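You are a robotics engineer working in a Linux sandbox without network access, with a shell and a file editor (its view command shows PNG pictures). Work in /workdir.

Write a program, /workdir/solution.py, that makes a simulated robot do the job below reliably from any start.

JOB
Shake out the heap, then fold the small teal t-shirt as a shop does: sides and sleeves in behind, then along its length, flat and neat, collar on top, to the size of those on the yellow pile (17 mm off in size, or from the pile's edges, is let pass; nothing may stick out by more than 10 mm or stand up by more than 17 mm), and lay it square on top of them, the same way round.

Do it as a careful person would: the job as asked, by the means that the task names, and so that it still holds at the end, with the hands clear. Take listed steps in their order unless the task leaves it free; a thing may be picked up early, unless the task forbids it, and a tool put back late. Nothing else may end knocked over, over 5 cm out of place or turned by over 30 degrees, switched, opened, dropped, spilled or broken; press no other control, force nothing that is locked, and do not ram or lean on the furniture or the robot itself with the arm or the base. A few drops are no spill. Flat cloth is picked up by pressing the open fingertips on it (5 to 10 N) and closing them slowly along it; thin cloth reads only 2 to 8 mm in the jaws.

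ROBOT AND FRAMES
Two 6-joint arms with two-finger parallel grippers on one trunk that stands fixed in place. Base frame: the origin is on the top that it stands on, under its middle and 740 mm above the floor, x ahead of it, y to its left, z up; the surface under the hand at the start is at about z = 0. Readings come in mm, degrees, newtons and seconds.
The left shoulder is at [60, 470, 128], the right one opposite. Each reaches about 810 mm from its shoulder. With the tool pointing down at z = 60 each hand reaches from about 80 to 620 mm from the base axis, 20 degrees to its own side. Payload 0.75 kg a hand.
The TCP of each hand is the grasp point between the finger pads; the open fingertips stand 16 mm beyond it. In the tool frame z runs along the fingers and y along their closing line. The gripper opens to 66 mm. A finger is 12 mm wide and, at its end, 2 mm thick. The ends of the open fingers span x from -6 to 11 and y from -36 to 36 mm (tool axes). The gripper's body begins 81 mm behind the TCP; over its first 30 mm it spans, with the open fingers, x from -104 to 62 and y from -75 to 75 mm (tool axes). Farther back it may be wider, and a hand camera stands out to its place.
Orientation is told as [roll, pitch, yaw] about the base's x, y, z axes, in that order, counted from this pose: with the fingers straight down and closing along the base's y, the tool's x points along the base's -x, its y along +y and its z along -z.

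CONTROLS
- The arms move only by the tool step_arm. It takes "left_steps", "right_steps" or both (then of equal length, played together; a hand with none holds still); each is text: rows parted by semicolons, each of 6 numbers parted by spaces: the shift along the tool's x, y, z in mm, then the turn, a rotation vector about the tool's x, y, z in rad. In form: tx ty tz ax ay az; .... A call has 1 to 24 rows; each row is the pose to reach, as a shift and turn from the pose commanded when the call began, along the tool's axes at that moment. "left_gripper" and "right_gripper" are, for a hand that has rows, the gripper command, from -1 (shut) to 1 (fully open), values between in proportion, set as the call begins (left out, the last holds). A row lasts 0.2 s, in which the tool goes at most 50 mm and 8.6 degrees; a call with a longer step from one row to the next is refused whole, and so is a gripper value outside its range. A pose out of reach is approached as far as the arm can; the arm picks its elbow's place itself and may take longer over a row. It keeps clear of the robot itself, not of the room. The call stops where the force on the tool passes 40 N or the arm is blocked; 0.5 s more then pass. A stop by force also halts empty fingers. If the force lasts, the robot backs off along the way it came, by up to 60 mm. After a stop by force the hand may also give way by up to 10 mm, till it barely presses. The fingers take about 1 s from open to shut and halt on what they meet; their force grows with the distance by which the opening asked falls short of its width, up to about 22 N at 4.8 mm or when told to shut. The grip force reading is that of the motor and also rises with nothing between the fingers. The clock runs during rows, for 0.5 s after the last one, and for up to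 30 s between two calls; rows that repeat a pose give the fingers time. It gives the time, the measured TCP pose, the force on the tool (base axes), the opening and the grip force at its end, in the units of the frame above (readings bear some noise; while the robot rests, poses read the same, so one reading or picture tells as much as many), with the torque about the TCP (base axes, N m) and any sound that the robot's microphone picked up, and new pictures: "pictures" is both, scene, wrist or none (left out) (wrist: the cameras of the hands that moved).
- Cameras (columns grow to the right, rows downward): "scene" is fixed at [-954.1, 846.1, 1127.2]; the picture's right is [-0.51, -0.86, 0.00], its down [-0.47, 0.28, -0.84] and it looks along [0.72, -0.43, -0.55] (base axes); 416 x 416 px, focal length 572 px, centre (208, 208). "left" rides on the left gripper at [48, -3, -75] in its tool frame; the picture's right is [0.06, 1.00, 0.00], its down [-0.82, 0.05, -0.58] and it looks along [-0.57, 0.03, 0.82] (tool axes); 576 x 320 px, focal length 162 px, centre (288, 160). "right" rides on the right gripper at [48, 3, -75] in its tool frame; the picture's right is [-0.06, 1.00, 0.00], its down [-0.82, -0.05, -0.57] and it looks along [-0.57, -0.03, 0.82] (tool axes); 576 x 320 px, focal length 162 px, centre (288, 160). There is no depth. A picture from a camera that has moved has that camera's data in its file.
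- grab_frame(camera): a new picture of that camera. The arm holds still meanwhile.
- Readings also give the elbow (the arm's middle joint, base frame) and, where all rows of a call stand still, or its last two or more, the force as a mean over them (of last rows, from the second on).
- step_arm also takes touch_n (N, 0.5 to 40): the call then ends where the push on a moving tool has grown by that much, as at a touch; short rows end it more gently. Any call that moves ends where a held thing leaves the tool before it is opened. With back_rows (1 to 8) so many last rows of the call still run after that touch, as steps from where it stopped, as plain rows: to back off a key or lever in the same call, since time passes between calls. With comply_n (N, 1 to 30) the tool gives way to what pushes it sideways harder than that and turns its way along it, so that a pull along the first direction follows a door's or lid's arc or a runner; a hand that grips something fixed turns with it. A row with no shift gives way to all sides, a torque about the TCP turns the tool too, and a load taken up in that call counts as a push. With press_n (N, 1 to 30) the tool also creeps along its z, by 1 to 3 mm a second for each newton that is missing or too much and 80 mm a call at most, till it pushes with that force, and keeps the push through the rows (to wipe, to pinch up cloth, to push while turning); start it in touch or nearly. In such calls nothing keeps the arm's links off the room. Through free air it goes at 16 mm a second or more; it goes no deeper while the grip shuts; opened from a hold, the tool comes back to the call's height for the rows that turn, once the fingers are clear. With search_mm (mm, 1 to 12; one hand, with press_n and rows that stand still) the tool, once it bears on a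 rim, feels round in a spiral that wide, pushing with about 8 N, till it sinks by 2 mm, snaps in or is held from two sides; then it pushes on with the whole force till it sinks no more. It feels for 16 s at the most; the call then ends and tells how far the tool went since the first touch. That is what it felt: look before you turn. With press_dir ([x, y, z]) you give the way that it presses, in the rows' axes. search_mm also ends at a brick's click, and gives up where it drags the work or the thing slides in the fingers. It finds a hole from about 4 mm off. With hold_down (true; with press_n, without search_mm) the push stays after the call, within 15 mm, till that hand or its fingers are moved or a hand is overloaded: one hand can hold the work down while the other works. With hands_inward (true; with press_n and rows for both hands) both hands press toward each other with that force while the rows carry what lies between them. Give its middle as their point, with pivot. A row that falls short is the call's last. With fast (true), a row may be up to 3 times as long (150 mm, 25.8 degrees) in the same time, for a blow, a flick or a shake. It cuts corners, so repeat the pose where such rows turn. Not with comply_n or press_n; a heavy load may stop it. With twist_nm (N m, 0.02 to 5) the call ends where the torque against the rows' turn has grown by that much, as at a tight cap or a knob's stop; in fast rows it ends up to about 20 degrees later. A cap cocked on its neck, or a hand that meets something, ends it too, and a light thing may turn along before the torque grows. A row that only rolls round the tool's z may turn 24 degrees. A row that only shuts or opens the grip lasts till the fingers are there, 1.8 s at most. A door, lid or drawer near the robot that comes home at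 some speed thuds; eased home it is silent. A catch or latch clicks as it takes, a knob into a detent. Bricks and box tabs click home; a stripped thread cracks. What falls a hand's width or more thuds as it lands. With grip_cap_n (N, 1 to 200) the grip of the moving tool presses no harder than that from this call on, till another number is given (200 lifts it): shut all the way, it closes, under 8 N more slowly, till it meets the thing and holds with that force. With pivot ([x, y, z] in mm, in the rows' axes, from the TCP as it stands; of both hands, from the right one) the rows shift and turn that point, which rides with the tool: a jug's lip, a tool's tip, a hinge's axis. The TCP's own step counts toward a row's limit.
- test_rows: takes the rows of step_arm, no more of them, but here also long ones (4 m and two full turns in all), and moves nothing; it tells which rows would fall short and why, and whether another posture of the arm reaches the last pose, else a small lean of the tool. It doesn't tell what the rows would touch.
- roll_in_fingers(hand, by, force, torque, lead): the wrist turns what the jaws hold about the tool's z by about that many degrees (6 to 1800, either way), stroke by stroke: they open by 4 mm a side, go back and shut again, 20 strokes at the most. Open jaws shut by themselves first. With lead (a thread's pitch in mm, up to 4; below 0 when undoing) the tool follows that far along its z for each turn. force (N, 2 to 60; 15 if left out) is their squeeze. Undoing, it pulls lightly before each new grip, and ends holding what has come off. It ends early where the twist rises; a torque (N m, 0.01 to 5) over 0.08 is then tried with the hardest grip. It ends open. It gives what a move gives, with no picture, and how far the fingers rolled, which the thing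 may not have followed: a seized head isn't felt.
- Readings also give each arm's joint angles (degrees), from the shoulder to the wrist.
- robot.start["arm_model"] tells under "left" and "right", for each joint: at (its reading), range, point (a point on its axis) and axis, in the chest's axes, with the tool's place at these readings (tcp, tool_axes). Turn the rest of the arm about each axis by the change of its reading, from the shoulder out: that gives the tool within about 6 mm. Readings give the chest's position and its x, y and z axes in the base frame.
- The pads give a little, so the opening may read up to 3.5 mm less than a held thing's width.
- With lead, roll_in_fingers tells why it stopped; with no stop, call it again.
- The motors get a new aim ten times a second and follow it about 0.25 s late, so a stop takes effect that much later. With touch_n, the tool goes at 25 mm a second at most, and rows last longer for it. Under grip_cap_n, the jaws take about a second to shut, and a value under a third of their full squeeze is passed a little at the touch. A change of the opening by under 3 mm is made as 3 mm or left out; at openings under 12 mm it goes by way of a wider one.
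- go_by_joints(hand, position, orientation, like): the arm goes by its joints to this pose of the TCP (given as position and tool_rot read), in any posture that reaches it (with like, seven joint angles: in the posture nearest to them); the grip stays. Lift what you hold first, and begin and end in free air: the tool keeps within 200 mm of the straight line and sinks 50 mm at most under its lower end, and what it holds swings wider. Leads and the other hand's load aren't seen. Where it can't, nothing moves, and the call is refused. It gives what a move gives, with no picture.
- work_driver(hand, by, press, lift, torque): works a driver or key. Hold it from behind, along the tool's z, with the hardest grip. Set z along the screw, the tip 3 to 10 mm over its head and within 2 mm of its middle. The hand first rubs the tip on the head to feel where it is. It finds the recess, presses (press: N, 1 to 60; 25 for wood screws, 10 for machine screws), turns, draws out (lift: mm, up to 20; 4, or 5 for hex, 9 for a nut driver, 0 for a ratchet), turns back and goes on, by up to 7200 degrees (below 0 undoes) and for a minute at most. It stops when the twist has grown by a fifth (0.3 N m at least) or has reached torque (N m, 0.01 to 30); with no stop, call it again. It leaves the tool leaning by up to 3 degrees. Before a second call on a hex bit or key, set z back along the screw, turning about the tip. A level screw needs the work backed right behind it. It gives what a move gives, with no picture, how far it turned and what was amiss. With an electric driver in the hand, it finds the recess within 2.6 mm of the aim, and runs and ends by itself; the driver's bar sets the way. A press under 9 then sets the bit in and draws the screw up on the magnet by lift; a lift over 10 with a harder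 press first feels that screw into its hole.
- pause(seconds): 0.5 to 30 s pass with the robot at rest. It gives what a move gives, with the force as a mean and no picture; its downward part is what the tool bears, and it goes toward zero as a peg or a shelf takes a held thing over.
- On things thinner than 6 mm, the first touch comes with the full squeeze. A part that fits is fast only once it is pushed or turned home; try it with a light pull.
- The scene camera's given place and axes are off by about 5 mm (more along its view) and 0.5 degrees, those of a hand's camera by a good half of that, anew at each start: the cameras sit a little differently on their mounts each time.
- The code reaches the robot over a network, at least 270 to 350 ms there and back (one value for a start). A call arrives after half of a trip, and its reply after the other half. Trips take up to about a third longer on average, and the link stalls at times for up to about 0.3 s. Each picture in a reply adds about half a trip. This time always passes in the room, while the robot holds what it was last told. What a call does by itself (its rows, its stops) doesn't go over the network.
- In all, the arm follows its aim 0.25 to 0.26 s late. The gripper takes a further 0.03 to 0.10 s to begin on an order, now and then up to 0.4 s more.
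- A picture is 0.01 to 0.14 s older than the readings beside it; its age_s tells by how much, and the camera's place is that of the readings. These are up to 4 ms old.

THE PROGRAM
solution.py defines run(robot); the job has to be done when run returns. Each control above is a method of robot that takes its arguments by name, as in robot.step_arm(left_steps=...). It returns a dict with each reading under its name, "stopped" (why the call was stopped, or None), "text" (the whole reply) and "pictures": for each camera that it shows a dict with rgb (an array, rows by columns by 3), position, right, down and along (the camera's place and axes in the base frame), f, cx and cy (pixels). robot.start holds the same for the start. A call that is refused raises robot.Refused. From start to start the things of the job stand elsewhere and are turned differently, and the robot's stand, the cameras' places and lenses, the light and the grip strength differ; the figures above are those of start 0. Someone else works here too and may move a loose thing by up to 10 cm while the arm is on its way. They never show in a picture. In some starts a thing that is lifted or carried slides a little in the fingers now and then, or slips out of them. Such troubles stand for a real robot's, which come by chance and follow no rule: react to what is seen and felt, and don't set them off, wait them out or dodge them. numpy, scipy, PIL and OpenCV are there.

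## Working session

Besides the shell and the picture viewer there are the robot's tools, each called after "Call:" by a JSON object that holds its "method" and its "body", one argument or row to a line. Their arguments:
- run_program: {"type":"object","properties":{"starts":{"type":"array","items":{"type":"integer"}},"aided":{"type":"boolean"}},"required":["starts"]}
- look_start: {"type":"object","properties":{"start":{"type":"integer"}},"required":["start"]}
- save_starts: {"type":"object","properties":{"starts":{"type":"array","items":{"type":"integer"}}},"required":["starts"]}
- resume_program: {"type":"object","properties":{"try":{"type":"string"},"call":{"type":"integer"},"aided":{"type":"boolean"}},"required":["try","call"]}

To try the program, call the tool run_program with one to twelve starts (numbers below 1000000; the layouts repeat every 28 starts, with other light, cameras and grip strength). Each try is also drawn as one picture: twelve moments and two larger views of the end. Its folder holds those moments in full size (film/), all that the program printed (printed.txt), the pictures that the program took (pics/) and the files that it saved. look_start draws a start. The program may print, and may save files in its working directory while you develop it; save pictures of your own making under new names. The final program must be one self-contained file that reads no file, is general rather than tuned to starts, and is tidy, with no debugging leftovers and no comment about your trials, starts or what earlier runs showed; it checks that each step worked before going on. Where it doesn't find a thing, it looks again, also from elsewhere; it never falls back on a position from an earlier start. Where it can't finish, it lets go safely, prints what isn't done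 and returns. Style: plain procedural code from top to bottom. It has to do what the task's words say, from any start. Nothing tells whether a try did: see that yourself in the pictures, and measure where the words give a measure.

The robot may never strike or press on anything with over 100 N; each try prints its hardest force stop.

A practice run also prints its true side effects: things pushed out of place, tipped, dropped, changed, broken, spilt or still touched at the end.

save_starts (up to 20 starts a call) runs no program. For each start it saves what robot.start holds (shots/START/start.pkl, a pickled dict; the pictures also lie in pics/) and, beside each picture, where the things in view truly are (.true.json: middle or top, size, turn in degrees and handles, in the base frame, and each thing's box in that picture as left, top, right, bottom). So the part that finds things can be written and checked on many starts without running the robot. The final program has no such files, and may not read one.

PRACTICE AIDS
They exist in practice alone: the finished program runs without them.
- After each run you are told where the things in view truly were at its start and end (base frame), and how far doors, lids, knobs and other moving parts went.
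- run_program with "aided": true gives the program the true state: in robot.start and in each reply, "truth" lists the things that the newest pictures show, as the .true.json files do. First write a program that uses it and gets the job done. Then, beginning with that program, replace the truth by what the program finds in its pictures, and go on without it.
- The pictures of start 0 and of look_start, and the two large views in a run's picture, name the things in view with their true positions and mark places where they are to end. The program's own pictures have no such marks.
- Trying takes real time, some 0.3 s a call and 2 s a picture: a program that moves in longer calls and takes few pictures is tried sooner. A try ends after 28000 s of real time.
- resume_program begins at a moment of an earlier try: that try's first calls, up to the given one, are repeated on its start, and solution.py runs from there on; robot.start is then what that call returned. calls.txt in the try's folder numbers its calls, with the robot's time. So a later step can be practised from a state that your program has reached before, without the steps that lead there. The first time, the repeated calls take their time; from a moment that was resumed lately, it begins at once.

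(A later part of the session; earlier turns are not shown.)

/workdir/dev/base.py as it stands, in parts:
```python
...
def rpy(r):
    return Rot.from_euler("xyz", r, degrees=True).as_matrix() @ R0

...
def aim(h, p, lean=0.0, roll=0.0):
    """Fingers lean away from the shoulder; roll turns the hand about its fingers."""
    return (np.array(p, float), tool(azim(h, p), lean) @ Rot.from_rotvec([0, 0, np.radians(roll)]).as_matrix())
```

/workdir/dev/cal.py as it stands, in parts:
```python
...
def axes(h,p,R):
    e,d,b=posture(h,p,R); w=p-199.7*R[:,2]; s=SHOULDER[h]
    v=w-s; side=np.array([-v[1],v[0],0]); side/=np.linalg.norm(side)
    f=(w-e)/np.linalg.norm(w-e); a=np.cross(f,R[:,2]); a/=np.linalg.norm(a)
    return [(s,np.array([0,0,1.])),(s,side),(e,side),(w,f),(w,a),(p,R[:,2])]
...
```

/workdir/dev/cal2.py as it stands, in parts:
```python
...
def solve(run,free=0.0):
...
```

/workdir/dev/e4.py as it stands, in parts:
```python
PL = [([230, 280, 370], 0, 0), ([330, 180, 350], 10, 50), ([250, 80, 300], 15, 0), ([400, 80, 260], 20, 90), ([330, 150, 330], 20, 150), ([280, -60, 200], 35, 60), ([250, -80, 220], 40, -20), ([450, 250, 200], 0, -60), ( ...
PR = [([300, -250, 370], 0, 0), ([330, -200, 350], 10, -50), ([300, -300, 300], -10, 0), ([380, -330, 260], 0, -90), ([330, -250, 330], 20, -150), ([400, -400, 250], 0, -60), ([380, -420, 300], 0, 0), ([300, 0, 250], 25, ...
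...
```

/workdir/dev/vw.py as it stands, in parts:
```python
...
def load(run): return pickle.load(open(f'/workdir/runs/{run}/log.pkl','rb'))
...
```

```bash
cd /workdir
cd dev; cat > t1.py <<'EOF'
from cal import *
np.set_printoptions(suppress=True,linewidth=150,precision=2)
exec(open('e4.py').read().split('def run')[0])
A=[];B=[]
for s in (0,1,2,3,4,5,6,7,8,11,18,24):
    L=load(f'009_start{s}')
    for h,P in (('left',PL),('right',PR)):
        for k,a in enumerate(P):
            r=L[k+1]; p,R=aim(h,*a); pm=np.array(r[h+'_position']); Rm=rpy(r[h+'_tool_rot'])
            J=np.array([np.r_[np.cross(ax,pm-o),ax] for o,ax in axes(h,pm,Rm)]).T
            dq=np.linalg.solve(J,np.r_[p-pm,Rot.from_matrix(R@Rm.T).as_rotvec()])
            tau=J.T@np.r_[np.array(r[h+'_contact_force'])/1000,r[h+'_ft_torque']]
            A.append(np.degrees(dq));B.append(tau)
A=np.array(A);B=np.array(B)
for j in range(6):
    c=np.polyfit(B[:,j],A[:,j],1); print(j,c,'sd',A[:,j].std().round(2),'res',(A[:,j]-np.polyval(c,B[:,j])).std().round(2),'tau sd',B[:,j].std().round(2))
# fingertips
for s in (0,1,2,3,4,6):
    V,C,x,M=pickle.load(open(f'cal_{s}.pkl','rb'))
    for h,y in (('left',x[:12]),('right',x[12:24])):
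        g=np.median([v['pic']['rgb'].astype(np.float32).mean(2) for v in V if v['h']==h],0)
        G=cv2.resize(g[105:165,200:380],None,fx=8,fy=8,interpolation=cv2.INTER_CUBIC)
        m=G<(np.percentile(G,3)+np.percentile(G,70))/2*0.85
        vv,uu=np.nonzero(m); u=200+(uu+.5)/8; v_=105+(vv+.5)/8; out=[]
        v0=[v for v in V if v['h']==h][0]; R=v0['R']; pic=v0['pic']
        for sg in(1,-1):
            k=(u-288)*sg<0; j=np.argmax((sg*u*0.7-v_)[k]); uv=np.array([u[k][j],v_[k][j]])
            d=R.T@(pic['along']+pic['right']*(uv[0]-288)/162+pic['down']*(uv[1]-160)/162); c=R.T@(pic['position']-v0['p'])
            d2=Rot.from_rotvec(y[6:9]).as_matrix()@d; c2=c+y[9:]
            out+= [uv,(c+d*(16-c[2])/d[2])[:2],(c2+d2*(16-c2[2])/d2[2])[:2]]
        print(s,h,*out,c)
cv2.imwrite('/workdir/v/a.png',np.clip(G*1.5,0,255))
EOF
python3 t1.py
```

```text
0 [ 0.   -0.11] sd 0.39 res 0.39 tau sd 0.24
1 [-0.14 -0.32] sd 0.56 res 0.55 tau sd 0.64
2 [-0.16 -0.08] sd 0.46 res 0.38 tau sd 1.63
3 [-0.31  0.1 ] sd 0.62 res 0.62 tau sd 0.11
4 [-0.09 -0.12] sd 0.32 res 0.3 tau sd 1.12
5 [-2.62 -0.06] sd 0.32 res 0.31 tau sd 0.03
0 left [230.44 126.69] [  7.17 -35.51] [  9.55 -34.21] [339.44 132.81] [ 7.06 30.44] [ 9.43 32.54] [ 48.43  -3.45 -74.63]
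0 right [232.56 132.56] [  7.23 -32.93] [  8.87 -33.74] [345.69 126.31] [ 7.12 35.76] [ 8.79 34.79] [ 48.35   3.62 -75.05]
1 left [236.69 120.94] [  9.79 -29.87] [  9.08 -32.61] [347.06 126.94] [ 9.92 35.9 ] [ 9.19 33.71] [ 47.46  -2.04 -75.11]
1 right [232.44 126.44] [  9.21 -32.62] [  9.01 -33.28] [343.81 120.19] [ 9.15 33.35] [ 8.98 33.56] [ 46.43   2.71 -74.84]
2 left [233.31 124.44] [  8.42 -33.19] [  9.51 -33.37] [349.69 131.44] [ 8.09 37.3 ] [ 9.2  33.97] [ 48.59  -2.88 -75.12]
2 right [231.44 129.81] [  8.23 -33.11] [ 10.05 -30.85] [336.81 123.69] [ 8.43 30.13] [10.28 34.31] [ 47.65   3.49 -74.75]
3 left [234.06 126.94] [  6.18 -31.65] [  7.9  -31.62] [340.81 133.31] [ 5.75 33.19] [ 7.33 34.48] [ 47.62  -1.61 -74.73]
3 right [231.31 131.81] [  5.67 -34.2 ] [  6.23 -33.88] [342.94 125.56] [ 5.63 33.33] [ 6.23 35.24] [ 46.35   3.05 -74.85]
4 left [234.56 122.56] [  9.26 -30.73] [  9.68 -32.08] [344.44 129.56] [ 8.79 35.05] [ 9.33 34.26] [ 47.89  -1.46 -74.81]
4 right [229.44 134.56] [  3.73 -35.68] [  7.75 -33.87] [341.69 128.19] [ 4.   33.08] [ 8.12 34.89] [ 46.38   3.17 -74.99]
6 left [233.19 119.69] [ 11.88 -32.41] [ 10.78 -33.04] [347.44 126.56] [11.6  35.36] [10.49 33.43] [ 48.72  -2.59 -75.01]
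6 right [238.31 133.44] [  5.06 -29.64] [  8.44 -32.05] [344.44 127.56] [ 5.   35.02] [ 8.36 34.36] [ 47.08   3.63 -74.96][ WARN:0@2.120] global loadsave.cpp:1063 imwrite_ Unsupported depth image for selected encoder is fallbacked to CV_8U.
```

View /workdir/v/a.png

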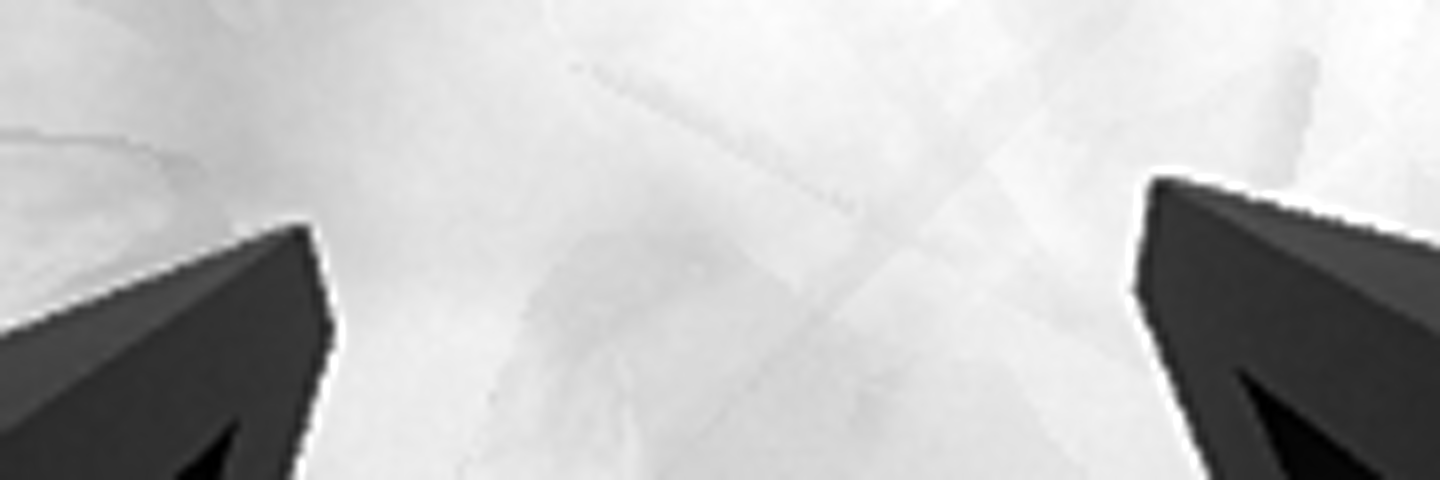

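```bash
cd /workdir; ls; ls dev runs; cat dev/base.py
```

```text
dev
pics
runs
shots
solution.py
start0
v
dev:
base.py
cal.py
cal2.py
cal_0.pkl
cal_1.pkl
cal_2.pkl
cal_3.pkl
cal_4.pkl
cal_6.pkl
e1.py
e2.py
e3.py
e4.py
mont.py
t1.py
vw.py

runs:
002_start6
004_start0
005_start0
005_start13
005_start2
005_start6
006_start0
007_start0
008_start0
009_start0
009_start1
009_start11
009_start18
009_start2
009_start24
009_start3
009_start4
009_start5
009_start6
009_start7
009_start8
import time, pickle
import numpy as np
import cv2
from scipy.spatial.transform import Rotation as Rot

R0 = np.diag([-1.0, 1.0, -1.0])
HANDS = ("left", "right")
SHOULDER = {"left": np.array([60.0, 470.0, 128.0]), "right": np.array([60.0, -470.0, 128.0])}
S = {"robot": None, "last": None, "cmd": {}, "log": []}

def say(*a):
    with open("trace.txt", "a") as f:
        print(*a, file=f)

def teal(r):
    return [t for t in r["truth"] if "teal" in t["name"]][0]

def azim(h, p):
    d = np.array(p[:2]) - SHOULDER[h][:2]
    return np.degrees(np.arctan2(d[1], d[0]))

def rpy(r):
    return Rot.from_euler("xyz", r, degrees=True).as_matrix() @ R0

def tool(yaw, lean=0.0, toward=None):
    """yaw about vertical, then the fingers lean by `lean` degrees toward azimuth `toward`."""
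    R = rpy([0, 0, yaw])
    a = np.radians(yaw if toward is None else toward)
    return Rot.from_rotvec(np.radians(lean) * np.array([np.sin(a), -np.cos(a), 0])).as_matrix() @ R

def pose(h):
    r = S["last"]
    return np.array(r[h + "_position"], float), rpy(r[h + "_tool_rot"])

def begin(robot):
    S["robot"] = robot
    S["last"] = robot.start
    S["t0"] = time.time()
    for h in HANDS:
        S["cmd"][h] = pose(h)

def note(r, tag=""):
    S["last"] = r
    S["log"].append({k: v for k, v in r.items()})
    say(f"[{len(S['log'])}] {tag} t={r['t']:.1f} real={time.time()-S['t0']:.0f} stop={r['stopped']}",
          *[f"{h[0]}:{r[h+'_position']} {r[h+'_tool_rot']} F{r[h+'_contact_force']} o{r[h+'_opening']} g{r[h+'_gripper_force']}" for h in HANDS if h + '_position' in r])
    for k in r:
        if "out of reach" in k or "sound" in k: say("      ", k, r[k])
    if r.get("pictures"): tr(r)
    return r

def rows_text(h, poses):
    p0, Rc = S["cmd"][h]
    out = []
    for p, R in poses:
        v = np.r_[Rc.T @ (p - p0), Rot.from_matrix(Rc.T @ R).as_rotvec()]
        out.append(" ".join("%.2f" % x for x in v[:3]) + " " + " ".join("%.5f" % x for x in v[3:]))
    return ";".join(out)

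def play(paths, grips=None, tag="", **kw):
    n = max(len(v) for v in paths.values())
    paths = {h: list(v) + [v[-1]] * (n - len(v)) for h, v in paths.items()}
    for i in range(0, n, 24):
        args = dict(kw)
        if i + 24 < n:
            args.pop("pictures", None)
        for h, v in paths.items():
            args[h + "_steps"] = rows_text(h, v[i:i + 24])
            if grips and h in grips and i == 0:
                args[h + "_gripper"] = grips[h]
        r = note(S["robot"].step_arm(**args), tag)
        for h, v in paths.items():
            S["cmd"][h] = v[i:i + 24][-1]
            if r["stopped"] or "press_n" in kw or np.linalg.norm(pose(h)[0] - S["cmd"][h][0]) > 25:
                S["cmd"][h] = pose(h)
        if r["stopped"]:
            break
    return r

def between(a, b, n):
    w = Rot.from_matrix(a[1].T @ b[1]).as_rotvec()
    return [(a[0] + (b[0] - a[0]) * k / n, a[1] @ Rot.from_rotvec(w * k / n).as_matrix()) for k in range(1, n + 1)]

def steps(a, b, step=45.0, turn=8.0):
    return int(max(1, np.ceil(np.linalg.norm(b[0] - a[0]) / step), np.ceil(np.degrees(Rot.from_matrix(a[1].T @ b[1]).magnitude()) / turn)))

def route(goals, step=45.0, turn=8.0, hold=0):
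    """goals: hand -> list of (p, R or None); the hands pass their waypoints together."""
    cur = {h: S["cmd"][h] for h in goals}
    paths = {h: [] for h in goals}
    for i in range(max(len(v) for v in goals.values())):
        nxt = {}
        for h, v in goals.items():
            p, R = v[min(i, len(v) - 1)]
            nxt[h] = (cur[h][0] if p is None else np.array(p, float), cur[h][1] if R is None else R)
        n = max(steps(cur[h], nxt[h], step, turn) for h in goals)
        for h in goals:
            paths[h] += between(cur[h], nxt[h], n)
        cur = nxt
    for h in goals:
        paths[h] += [cur[h]] * hold
    return paths

def go(goals, grips=None, step=45.0, turn=8.0, hold=0, **kw):
    goals = {h: v if isinstance(v, list) else [v] for h, v in goals.items()}
    return play(route(goals, step, turn, hold), grips, **kw)

def snap(cam):
    r = S["robot"].grab_frame(camera=cam)
    S["log"].append(dict(r))
    tr(r)
    return r["pictures"][cam]

def tr(r):
    for t in r.get("truth", []):
        if "teal" in t["name"]:
            say("   TRUTH", {k: v for k, v in t.items() if k not in ("name", "box")})

def dump():
    pickle.dump(S["log"], open("log.pkl", "wb"))

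def posture(h, p, R):
    """Elbow place, wrist distance and wrist bend of the arm at a pose."""
    w = np.asarray(p, float) - 199.7 * R[:, 2]
    v = w - SHOULDER[h]
    d = np.linalg.norm(v)
    r = np.hypot(v[0], v[1])
    up = np.arctan2(v[2], r) + np.arccos(np.clip((306 ** 2 + d * d - 300 ** 2) / (2 * 306 * d), -1, 1))
    e = SHOULDER[h] + 306 * np.array([np.cos(up) * v[0] / r, np.cos(up) * v[1] / r, np.sin(up)])
    f = (w - e) / np.linalg.norm(w - e)
    return e, d, np.degrees(np.arccos(np.clip(f @ R[:, 2], -1, 1)))

def aim(h, p, lean=0.0, roll=0.0):
    """Fingers lean away from the shoulder; roll turns the hand about its fingers."""
    return (np.array(p, float), tool(azim(h, p), lean) @ Rot.from_rotvec([0, 0, np.radians(roll)]).as_matrix())
```

```bash
cd /workdir; cat dev/cal.py; cat dev/cal2.py; cat dev/e4.py; cat dev/vw.py; cat dev/mont.py
```

```text
import sys; sys.path.insert(0,'/workdir/dev')
from vw import *
from base import *
from scipy.optimize import least_squares
from scipy.ndimage import map_coordinates
def axes(h,p,R):
    e,d,b=posture(h,p,R); w=p-199.7*R[:,2]; s=SHOULDER[h]
    v=w-s; side=np.array([-v[1],v[0],0]); side/=np.linalg.norm(side)
    f=(w-e)/np.linalg.norm(w-e); a=np.cross(f,R[:,2]); a/=np.linalg.norm(a)
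    return [(s,np.array([0,0,1.])),(s,side),(e,side),(w,f),(w,a),(p,R[:,2])]
def corrected(pic,ax,R,dq,mount):
    C=np.stack([pic['right'],pic['down'],pic['along']],1); c=pic['position'].copy()
    C=Rot.from_rotvec(R@mount[:3]).as_matrix()@C; c=c+R@mount[3:6]
    for (o,a),d in list(zip(ax,dq))[::-1]:
        Q=Rot.from_rotvec(a*d).as_matrix(); C=Q@C; c=o+Q@(c-o)
    return dict(pic,position=c,right=C[:,0],down=C[:,1],along=C[:,2])
def views(run):
    out=[]
    for r in load(run):
        for h in HANDS:
            if h in (r.get('pictures') or {}):
                p=np.array(r[h+'_position']); R=rpy(r[h+'_tool_rot'])
                if p[2]>150: out.append(dict(h=h,pic=r['pictures'][h],p=p,R=R,ax=axes(h,p,R),q=r[h+'_joint angles']))
    return out
def things(run):
    d={}
    for r in load(run):
        for t in r.get('truth',[]): d[t['name']+(str(int(t['centre'][2])) if 'yellow' in t['name'] else '')]=t
    return d
if __name__=='__main__':
    run=sys.argv[1]; V=views(run); T=things(run)
    B=box(T['right ironing board'])
    ims=[]
    for v in V[:20]:
        im=np.ascontiguousarray(v['pic']['rgb'][...,::-1])
        def line(a,b,col):
            X=np.linspace(a,b,60); ok=(X-v['pic']['position'])@v['pic']['along']>20
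            for q in project(v['pic'],X[ok]): 
                if abs(q).max()<2000: cv2.circle(im,(int(q[0]),int(q[1])),0,col,-1)
        for i in range(4): line(B[i],B[i-1],(0,0,255))
        C=np.array([[-50,620,0],[760,620,0],[760,-590,0],[-50,-590,0]])
        for i in range(4): line(C[i],C[i-1],(0,255,0))
        ims.append(im)
    mont(ims[:12],3,'/workdir/v/a.png')
from cal import *
import json
def fingermask(V,h):
    g=np.max([v['pic']['rgb'].max(2) for v in V if v['h']==h],0)
    m=(g<75).astype(np.uint8); m[:110]=0
    return cv2.dilate(m,np.ones((7,7),np.uint8))>0
def model(x,B):
    xf,yl,xb,yr,yaw=x
    Q=Rot.from_rotvec([0,0,yaw/1000]).as_matrix()
    C=np.array([[xf,yl,0],[xb,yl,0],[xb,yr,0],[xf,yr,0]])@Q.T
    segs=[(B[i-1],B[i],30,B.mean(0)) for i in range(4)]+[(C[3],C[0],80,C.mean(0)),(C[0],C[1],40,C.mean(0)),(C[1],C[2],50,C.mean(0))]
    P=[];D=[];I=[];K=[]
    for k,(a,b,n,c) in enumerate(segs):
        t=np.linspace(.05,.95,n)[:,None]; P.append(a+(b-a)*t); d=(b-a)/np.linalg.norm(b-a); D.append(np.tile(d,(n,1)))
        nn=np.array([-d[1],d[0],0]); nn*=np.sign(nn@(c-a)); I.append(np.tile(nn,(n,1))); K+= [k]*n
    return np.vstack(P),np.vstack(D),np.vstack(I),np.array(K)
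def match(pic,fm,P,D,I,K,N):
    g=cv2.GaussianBlur(pic['rgb'].astype(np.float32),(0,0),0.7); b=np.log(g[...,2]+8)
    rgb=g; sat=(g.max(2)-g.min(2))/(g.max(2)+1)
    bad=fm|(cv2.dilate(((g[...,1]-g[...,0]>10)|(sat>0.62)|(g.max(2)<45)).astype(np.uint8),np.ones((3,3),np.uint8))>0)
    uv=project(pic,P); t=project(pic,P+D)-uv; t/=np.linalg.norm(t,axis=1,keepdims=True)+1e-9
    n=np.stack([-t[:,1],t[:,0]],1); n*=np.sign(((project(pic,P+I)-uv)*n).sum(1))[:,None]
    ok=((P-pic['position'])@pic['along']>40)&(uv[:,0]>4)&(uv[:,0]<572)&(uv[:,1]>4)&(uv[:,1]<316)
    s=np.arange(-N,N+.01,.5); out=[]
    for i in np.where(ok)[0]:
        q=uv[i]+s[:,None]*n[i]-.5
        def smp(im,q): return map_coordinates(im,[q[:,1],q[:,0]],order=1,mode='nearest')
        gr=sum(smp(b,q+n[i]+k*t[i])-smp(b,q-n[i]+k*t[i]) for k in(-2,0,2))/3
        bd=smp(bad.astype(np.float32),q)>0
        if bd[len(s)//2]: continue
        gr[bd]=-1; j=gr.argmax()
        if gr[j]<0.04 or j in(0,len(s)-1) or bd[max(0,j-3):j+4].any(): continue
        o=s[j]+.25*(gr[j-1]-gr[j+1])/(gr[j-1]-2*gr[j]+gr[j+1]-1e-9)
        out.append((i,*(uv[i]+o*n[i]),*n[i]))
    return np.array(out).reshape(-1,5)
def solve(run,free=0.0):
    V=views(run); T=things(run); B0=box(T['right ironing board'])
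    fm={h:fingermask(V,h) for h in HANDS}
    sp=pickle.load(open(f"/workdir/shots/{run.split('start')[1]}/start.pkl",'rb'))
    nv=len(V)
    x=np.zeros(24+6+6*nv); x[24:29]=[-60,625,740,-590,0]
    sig=np.r_[np.tile(np.r_[np.radians([1.5,1.5,1.5,3,3,3]),np.radians([.3]*3),[3]*3],2),[100]*4,20,.005,np.tile(np.r_[np.radians([1]*3),[4]*3]*max(free,1e-3),nv)]
    x0=x.copy()
    def cams(x):
        o=[]
        for k,v in enumerate(V):
            y=x[:12] if v['h']=='left' else x[12:24]
            o.append(corrected(v['pic'],v['ax'],v['R'],y[:6],y[6:]+x[30+6*k:36+6*k]))
        return o
    def geo(x):
        c=B0.mean(0); return model(x[24:29],(B0-c)@Rot.from_rotvec([0,0,x[29]]).as_matrix().T+c)
    from scipy.sparse import lil_matrix
    for N in (22,14,8,5,3,2.5):
        G=geo(x); M=[match(c,fm[v['h']],*G,N if N<10 else N) for c,v in zip(cams(x),V)]
        def res(z):
            x=x0+z*sig; P,_,_,K=geo(x)
            return np.concatenate([((project(c,P[m[:,0].astype(int)])-m[:,1:3])*m[:,3:]).sum(1)*np.where(K[m[:,0].astype(int)]==6,.4,1) for c,m in zip(cams(x),M)])
        z=(x-x0)/sig
        for it in range(3):
            r=res(z); J=np.zeros((len(r),len(z))); off=np.cumsum([0]+[len(m) for m in M])
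            for j in range(30):
                e=z.copy(); e[j]+=1e-3; J[:,j]=(res(e)-r)/1e-3
            for j in range(6):
                e=z.copy(); e[30+j::6]+=1e-3; d=(res(e)-r)/1e-3
                for k in range(nv): J[off[k]:off[k+1],30+6*k+j]=d[off[k]:off[k+1]]
            for _ in range(1):
                w=1/(1+(r/(N/5))**2)/max(1,N/4)**2
                z=z-np.linalg.solve(J.T@(J*w[:,None])+np.eye(len(z)),J.T@(w*r)+z)
        x=x0+z*sig
    r=res(z)
    print(run,free,'n',len(r),'med %.2f'%np.median(abs(r)),'tab',x[24:29].round())
    for y in (x[:12],x[12:24]): print('    ',np.degrees(y[:6]).round(1),np.degrees(y[6:9]).round(1),y[9:].round(1))
    return V,cams(x),x,M
if __name__=='__main__':
    np.set_printoptions(suppress=True,linewidth=150)
    out={}
    for s in sys.argv[1:]:
        solve(f'009_start{s}',0)
        out[s]=solve(f'009_start{s}',.4)
        V,C,x,M=out[s]; e=x[30:].reshape(-1,6); print('    per-view rms',np.degrees(e[:,:3].std(0)).round(2),e[:,3:].std(0).round(1))
        pickle.dump(out[s],open(f'/workdir/dev/cal_{s}.pkl','wb'))
PL = [([230, 280, 370], 0, 0), ([330, 180, 350], 10, 50), ([250, 80, 300], 15, 0), ([400, 80, 260], 20, 90), ([330, 150, 330], 20, 150), ([280, -60, 200], 35, 60), ([250, -80, 220], 40, -20), ([450, 250, 200], 0, -60), ([260, 250, 260], -15, -90), ([330, 200, 420], 30, -140), ([330, 200, 420], 30, -60), ([420, 200, 60], 10, 0)]
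PR = [([300, -250, 370], 0, 0), ([330, -200, 350], 10, -50), ([300, -300, 300], -10, 0), ([380, -330, 260], 0, -90), ([330, -250, 330], 20, -150), ([400, -400, 250], 0, -60), ([380, -420, 300], 0, 0), ([300, 0, 250], 25, 30), ([260, -100, 260], 5, 90), ([330, -200, 420], 30, 140), ([330, -200, 420], 30, 60), ([420, -150, 100], 10, 0)]
def run(robot):
    begin(robot)
    S["log"].append(dict(robot.start))
    for a, b in zip(PL, PR):
        go({"left": aim("left", *a), "right": aim("right", *b)}, hold=2, pictures="wrist")
    for a, b in (([420, 200], [450, -150]), ([560, 250], [560, -120]), ([380, 100], [400, -330])):
        go({"left": aim("left", a + [60], 15), "right": aim("right", b + [60], 15)})
        go({"left": aim("left", a + [30], 15), "right": aim("right", b + [30], 15)})
        for h, q in (("left", a), ("right", b)):
            go({h: aim(h, q + [0], 15)}, step=6, touch_n=5, pictures="wrist")
        go({"left": aim("left", a + [60], 15), "right": aim("right", b + [60], 15)})
    dump()
if __name__ == "__main__":
    for h, P in (("left", PL), ("right", PR)):
        for a in P:
            e, d, b = posture(h, *aim(h, *a)); print(h, a, e.round(), round(d), round(b))
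import sys, pickle, glob, numpy as np, cv2
sys.path.insert(0,'/workdir/dev')
from mont import mont
def load(run): return pickle.load(open(f'/workdir/runs/{run}/log.pkl','rb'))
def pics(run, cams=None):
    out=[]
    for i,r in enumerate(load(run)):
        for c,p in (r.get('pictures') or {}).items():
            if cams is None or c in cams: out.append((f'{run} {i+1} {c}',p))
    return out
def show(ps, cols=3, scale=1.0):
    mont([np.ascontiguousarray(p['rgb'][...,::-1]) for _,p in ps],cols,'/workdir/v/a.png',scale,[l for l,_ in ps])
def project(p, X):
    d=np.asarray(X,float)-p['position']
    z=d@p['along']
    z=np.where(z>1,z,1e-6)
    return np.stack([p['cx']+p['f']*(d@p['right'])/z, p['cy']+p['f']*(d@p['down'])/z],-1)
def ortho(p, z=0, x=(-150,800), y=(-750,750), res=2.5, grid=True):
    xs=np.arange(x[1],x[0],-res); ys=np.arange(y[1],y[0],-res)
    X=np.stack(list(np.meshgrid(xs,ys,indexing='ij'))+[np.full((len(xs),len(ys)),z)],-1)
    uv=(project(p,X)-0.5).astype(np.float32)
    im=cv2.remap(np.ascontiguousarray(p['rgb'][...,::-1]),uv[...,0],uv[...,1],cv2.INTER_CUBIC)
    if grid:
        for gx in range(-100,801,100):
            for gy in range(-700,701,100):
                cv2.circle(im,(int((y[1]-gy)/res),int((x[1]-gx)/res)),1 if gx or gy else 3,(0,0,255),-1)
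    return im
def box(t, top=True):
    a=np.radians(t['yaw']); u=np.array([np.cos(a),np.sin(a),0]); v=np.array([-np.sin(a),np.cos(a),0])
    c=np.array(t['centre'],float); c[2]=t['foot_top_z'][1 if top else 0]
    return np.array([c+sx*u*t['size'][0]/2+sy*v*t['size'][1]/2 for sx,sy in((1,1),(1,-1),(-1,-1),(-1,1))])
import sys, cv2, numpy as np
def mont(ims, cols, out, scale=1.0, labels=None):
    ims=[cv2.imread(i) if isinstance(i,str) else i for i in ims]
    ims=[cv2.resize(i,None,fx=scale,fy=scale,interpolation=cv2.INTER_CUBIC if scale>1 else cv2.INTER_AREA) for i in ims]
    H=max(i.shape[0] for i in ims); W=max(i.shape[1] for i in ims)
    rows=(len(ims)+cols-1)//cols
    M=np.zeros((rows*H,cols*W,3),np.uint8)
    for k,i in enumerate(ims):
        if labels: 
            i=i.copy(); cv2.putText(i,str(labels[k]),(3,14),0,0.45,(255,255,255),1)
        M[k//cols*H:k//cols*H+i.shape[0],k%cols*W:k%cols*W+i.shape[1]]=i
    cv2.imwrite(out,M)
if __name__=="__main__":
    fs=sys.argv[3:]
    mont(fs,int(sys.argv[1]),'/workdir/v/a.png',float(sys.argv[2]),[f.replace('runs/','').replace('/pics','').replace('.png','') for f in fs])
```

View /workdir/start0/pics/000_scene.png

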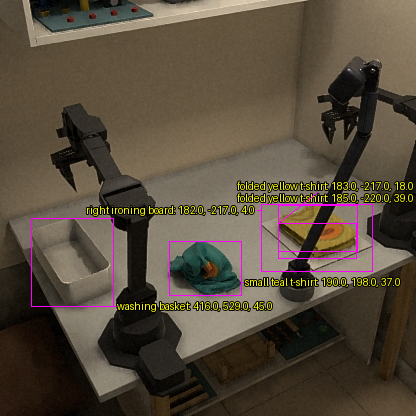

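```bash
cd /workdir; cat dev/e2.py; echo ------; cat dev/e3.py; ls runs/008_start0 runs/008_start0/film; cat runs/008_start0/calls.txt | cut -c1-200; tail -12 runs/008_start0/trace.txt | cut -c1-600; cat shots/0/pics/000_scene.true.json
```

```text
def teal(r):
    return [t for t in r["truth"] if "teal" in t["name"]][0]

def azim(h, p):
    d = np.array(p[:2]) - SHOULDER[h][:2]
    return np.degrees(np.arctan2(d[1], d[0]))

def run(robot):
    begin(robot)
    t = teal(robot.start)
    c = np.array(t["centre"])
    k = 2 if t["neck"][1] > c[1] else 3
    p = np.array(t["own_corners"][k])
    d = c - p; d[2] = 0
    p = p + 15 * d / np.linalg.norm(d)
    yaw = azim("left", p)
    r = go({"left": [([p[0], p[1], 250], tool(yaw)), ([p[0], p[1], 40], None)]}, {"left": 0.5}, pictures="wrist")
    r = go({"left": ([p[0], p[1], 14], None)}, step=15)
    r = go({"left": (None, None)}, hold=3, press_n=7, pictures="wrist")
    r = go({"left": (None, None)}, {"left": -1}, hold=5, press_n=7, pictures="wrist")
    r = go({"left": [([p[0], p[1], 300], None), ([280, 100, 640], tool(-60, 70))], "right": ([300, -300, 300], tool(60, 45))}, hold=5, pictures="both")
    tr(r)
    dump()
------
def aim(h, p, lean):
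    return (p, tool(azim(h, p), lean))

def run(robot):
    begin(robot)
    r = go({"left": [aim("left", [330, 200, 480], 50), aim("left", [380, 320, 450], 30)], "right": [aim("right", [350, -50, 300], 45), aim("right", [380, -120, 450], 40)]}, hold=5, pictures="both")
    r = go({"left": aim("left", [380, 330, 450], 30), "right": aim("right", [380, -130, 450], 40)}, hold=5, pictures="both")
    r = go({"left": [aim("left", [200, 330, 400], 15), aim("left", [220, 330, 330], 15), aim("left", [450, 330, 100], 20), aim("left", [550, 330, 30], 20)], "right": [aim("right", [200, -130, 400], 15), aim("right", [220, -130, 330], 15), aim("right", [450, -130, 100], 20), aim("right", [550, -130, 30], 20)]}, step=35, pictures="both")
    r = go({"left": (None, None), "right": (None, None)}, {"left": 0, "right": 0})
    r = go({"left": [aim("left", [550, 330, 130], 20), aim("left", [330, 200, 380], 0)], "right": [aim("right", [550, -130, 130], 20), aim("right", [350, -50, 330], 20)]}, {"left": 1, "right": 1}, pictures="both")
    r = go({"left": aim("left", [330, 200, 300], -10), "right": aim("right", [350, -350, 330], 0)}, pictures="both")
    dump()
runs/008_start0:
calls.txt
film
film.png
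log.pkl
pics
printed.txt
solution.py
trace.txt

runs/008_start0/film:
00_21s.png
01_26s.png
02_26s.png
03_28s.png
04_32s.png
05_35s.png
06_35s.png
07_40s.png
08_46s.png
09_49s.png
10_49s.png
11_49s.png
1 2.9 s step_arm
2 4.7 s step_arm
3 6.3 s step_arm
4 9.8 s step_arm
5 14.4 s step_arm
6 18.1 s step_arm
7 21.0 s pause
8 21.2 s grab_frame
9 21.7 s grab_frame
10 24.4 s step_arm
11 26.2 s step_arm
12 28.3 s step_arm
13 32.2 s step_arm
14 34.7 s step_arm
15 40.5 s step_arm
16 42.9 s step_arm
17 45.9 s step_arm
18 48.5 s step_arm
[1]  t=32.2 real=23 stop=None l:[379.6, 323.0, 453.1] [-1.3, -30.6, -24.8] F[-5.0, 0.9, -8.3] o3.1 g21.7 r:[376.2, -121.3, 447.8] [0.8, -40.7, 47.8] F[-4.2, -3.4, -8.0] o2.4 g22.1
   TRUTH {'centre': [375.0, 116.0, 341.0], 'corners': [[364.0, -129.0, 443.0], [388.0, -121.0, 425.0], [406.0, 325.0, 440.0], [348.0, 324.0, 399.0]], 'top_z': 465.0, 'own_corners': [[382.0, -17.0, 134.0], [358.0, 276.0, 142.0], [396.0, 313.0, 442.0], [368.0, -128.0, 439.0]], 'lies_open': 0.14, 'neck': [392.0, 102.0, 367.0]}
[2]  t=34.7 real=41 stop=None l:[382.7, 329.0, 451.3] [-1.1, -30.4, -24.0] F[4.1, -3.7, 5.1] o3.1 g21.7 r:[378.1, -125.5, 441.1] [0.5, -39.8, 47.4] F[5.4, 5.6, 3.5] o2.4 g22.2
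   TRUTH {'centre': [379.0, 119.0, 341.0], 'corners': [[366.0, -133.0, 437.0], [391.0, -123.0, 417.0], [409.0, 332.0, 438.0], [352.0, 327.0, 397.0]], 'top_z': 458.0, 'own_corners': [[381.0, -12.0, 132.0], [360.0, 280.0, 143.0], [399.0, 319.0, 440.0], [370.0, -132.0, 433.0]], 'lies_open': 0.16, 'neck': [398.0, 105.0, 369.0]}
[3]  t=40.5 real=73 stop=None l:[547.3, 320.4, 33.9] [-1.4, -20.0, -16.2] F[-6.6, 0.7, 1.7] o3.1 g22.1 r:[542.9, -123.8, 29.3] [0.6, -20.4, 35.7] F[-8.6, -4.7, 0.2] o2.4 g21.9
   TRUTH {'centre': [456.0, 109.0, 8.0], 'corners': [[250.0, -37.0, 12.0], [554.0, -124.0, 8.0], [572.0, 330.0, 13.0], [248.0, 266.0, 7.0]], 'top_z': 43.0, 'own_corners': [[252.0, -32.0, 2.0], [248.0, 266.0, 7.0], [564.0, 317.0, 18.0], [534.0, -133.0, 24.0]], 'lies_open': 0.75, 'neck': [492.0, 97.0, 2.0]}
[4]  t=42.9 real=86 stop=None l:[550.4, 323.5, 33.9] [-1.2, -20.3, -15.7] F[-5.7, 1.1, 0.1] o33.0 g0.1 r:[542.6, -122.2, 29.4] [0.8, -20.5, 35.7] F[3.5, 2.6, -0.2] o33.3 g0.0
[5]  t=45.9 real=93 stop=None l:[331.2, 203.0, 381.0] [-0.2, -1.4, -45.0] F[-6.6, 5.9, -8.0] o66.0 g0.1 r:[346.9, -49.8, 329.5] [0.2, -20.5, 55.7] F[-4.9, -8.8, -8.0] o66.0 g0.1
       left hand out of reach, approached as far as the arm can row 11 (row 11: joint 5 at its end (1 is at the shoulder); short by 4.0 mm and 0.0 degrees)
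   TRUTH {'centre': [458.0, 108.0, 6.0], 'corners': [[250.0, -37.0, 12.0], [582.0, -136.0, 2.0], [577.0, 331.0, 9.0], [250.0, 267.0, 7.0]], 'top_z': 26.0, 'own_corners': [[252.0, -32.0, 2.0], [250.0, 267.0, 7.0], [562.0, 323.0, 8.0], [582.0, -136.0, 2.0]], 'lies_open': 0.78, 'neck': [492.0, 96.0, 2.0]}
[6]  t=48.5 real=96 stop=None l:[335.0, 199.0, 297.2] [-0.2, 9.4, -44.9] F[7.7, -7.6, 5.4] o66.0 g0.1 r:[354.8, -347.4, 322.8] [1.2, -0.3, 22.5] F[5.6, 2.4, 4.4] o66.0 g0.1
   TRUTH {'centre': [458.0, 108.0, 6.0], 'corners': [[250.0, -37.0, 12.0], [582.0, -136.0, 2.0], [577.0, 331.0, 9.0], [250.0, 267.0, 7.0]], 'top_z': 26.0, 'own_corners': [[252.0, -32.0, 2.0], [250.0, 267.0, 7.0], [562.0, 323.0, 8.0], [582.0, -136.0, 2.0]], 'lies_open': 0.78, 'neck': [492.0, 96.0, 2.0]}
{"time_s": 0.0, "things": [{"name": "small teal t-shirt", "centre": [190.0, 198.0, 37.0], "corners": [[98.0, 127.0, 14.0], [295.0, 186.0, 9.0], [292.0, 262.0, 10.0], [110.0, 229.0, 9.0]], "top_z": 123.0, "own_corners": [[197.0, 131.0, 1.0], [188.0, 189.0, 2.0], [297.0, 232.0, 1.0], [116.0, 143.0, 1.0]], "lies_open": 0.18, "neck": [213.0, 241.0, 7.0], "box": [169, 241, 241, 295]}, {"name": "washing basket", "centre": [416.0, 529.0, 45.0], "size": [300.0, 146.0, 90.0], "yaw": -178.0, "tilt": 0, "foot_top_z": [0.0, 90.0], "box": [31, 218, 113, 306]}, {"name": "folded yellow t-shirt", "centre": [185.0, -220.0, 39.0], "size": [189.0, 229.0, 21.0], "yaw": -89.0, "tilt": 0, "foot_top_z": [29.0, 50.0], "box": [278, 205, 357, 251]}, {"name": "folded yellow t-shirt", "centre": [183.0, -217.0, 18.0], "size": [189.0, 229.0, 21.0], "yaw": -92.0, "tilt": 0, "foot_top_z": [6.0, 30.0], "box": [278, 223, 356, 258]}, {"name": "right ironing board", "centre": [182.0, -217.0, 4.0], "size": [240.0, 280.0, 8.0], "yaw": -91.0,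 "tilt": 0, "foot_top_z": [0.0, 8.0], "box": [261, 204, 372, 271]}]}
```

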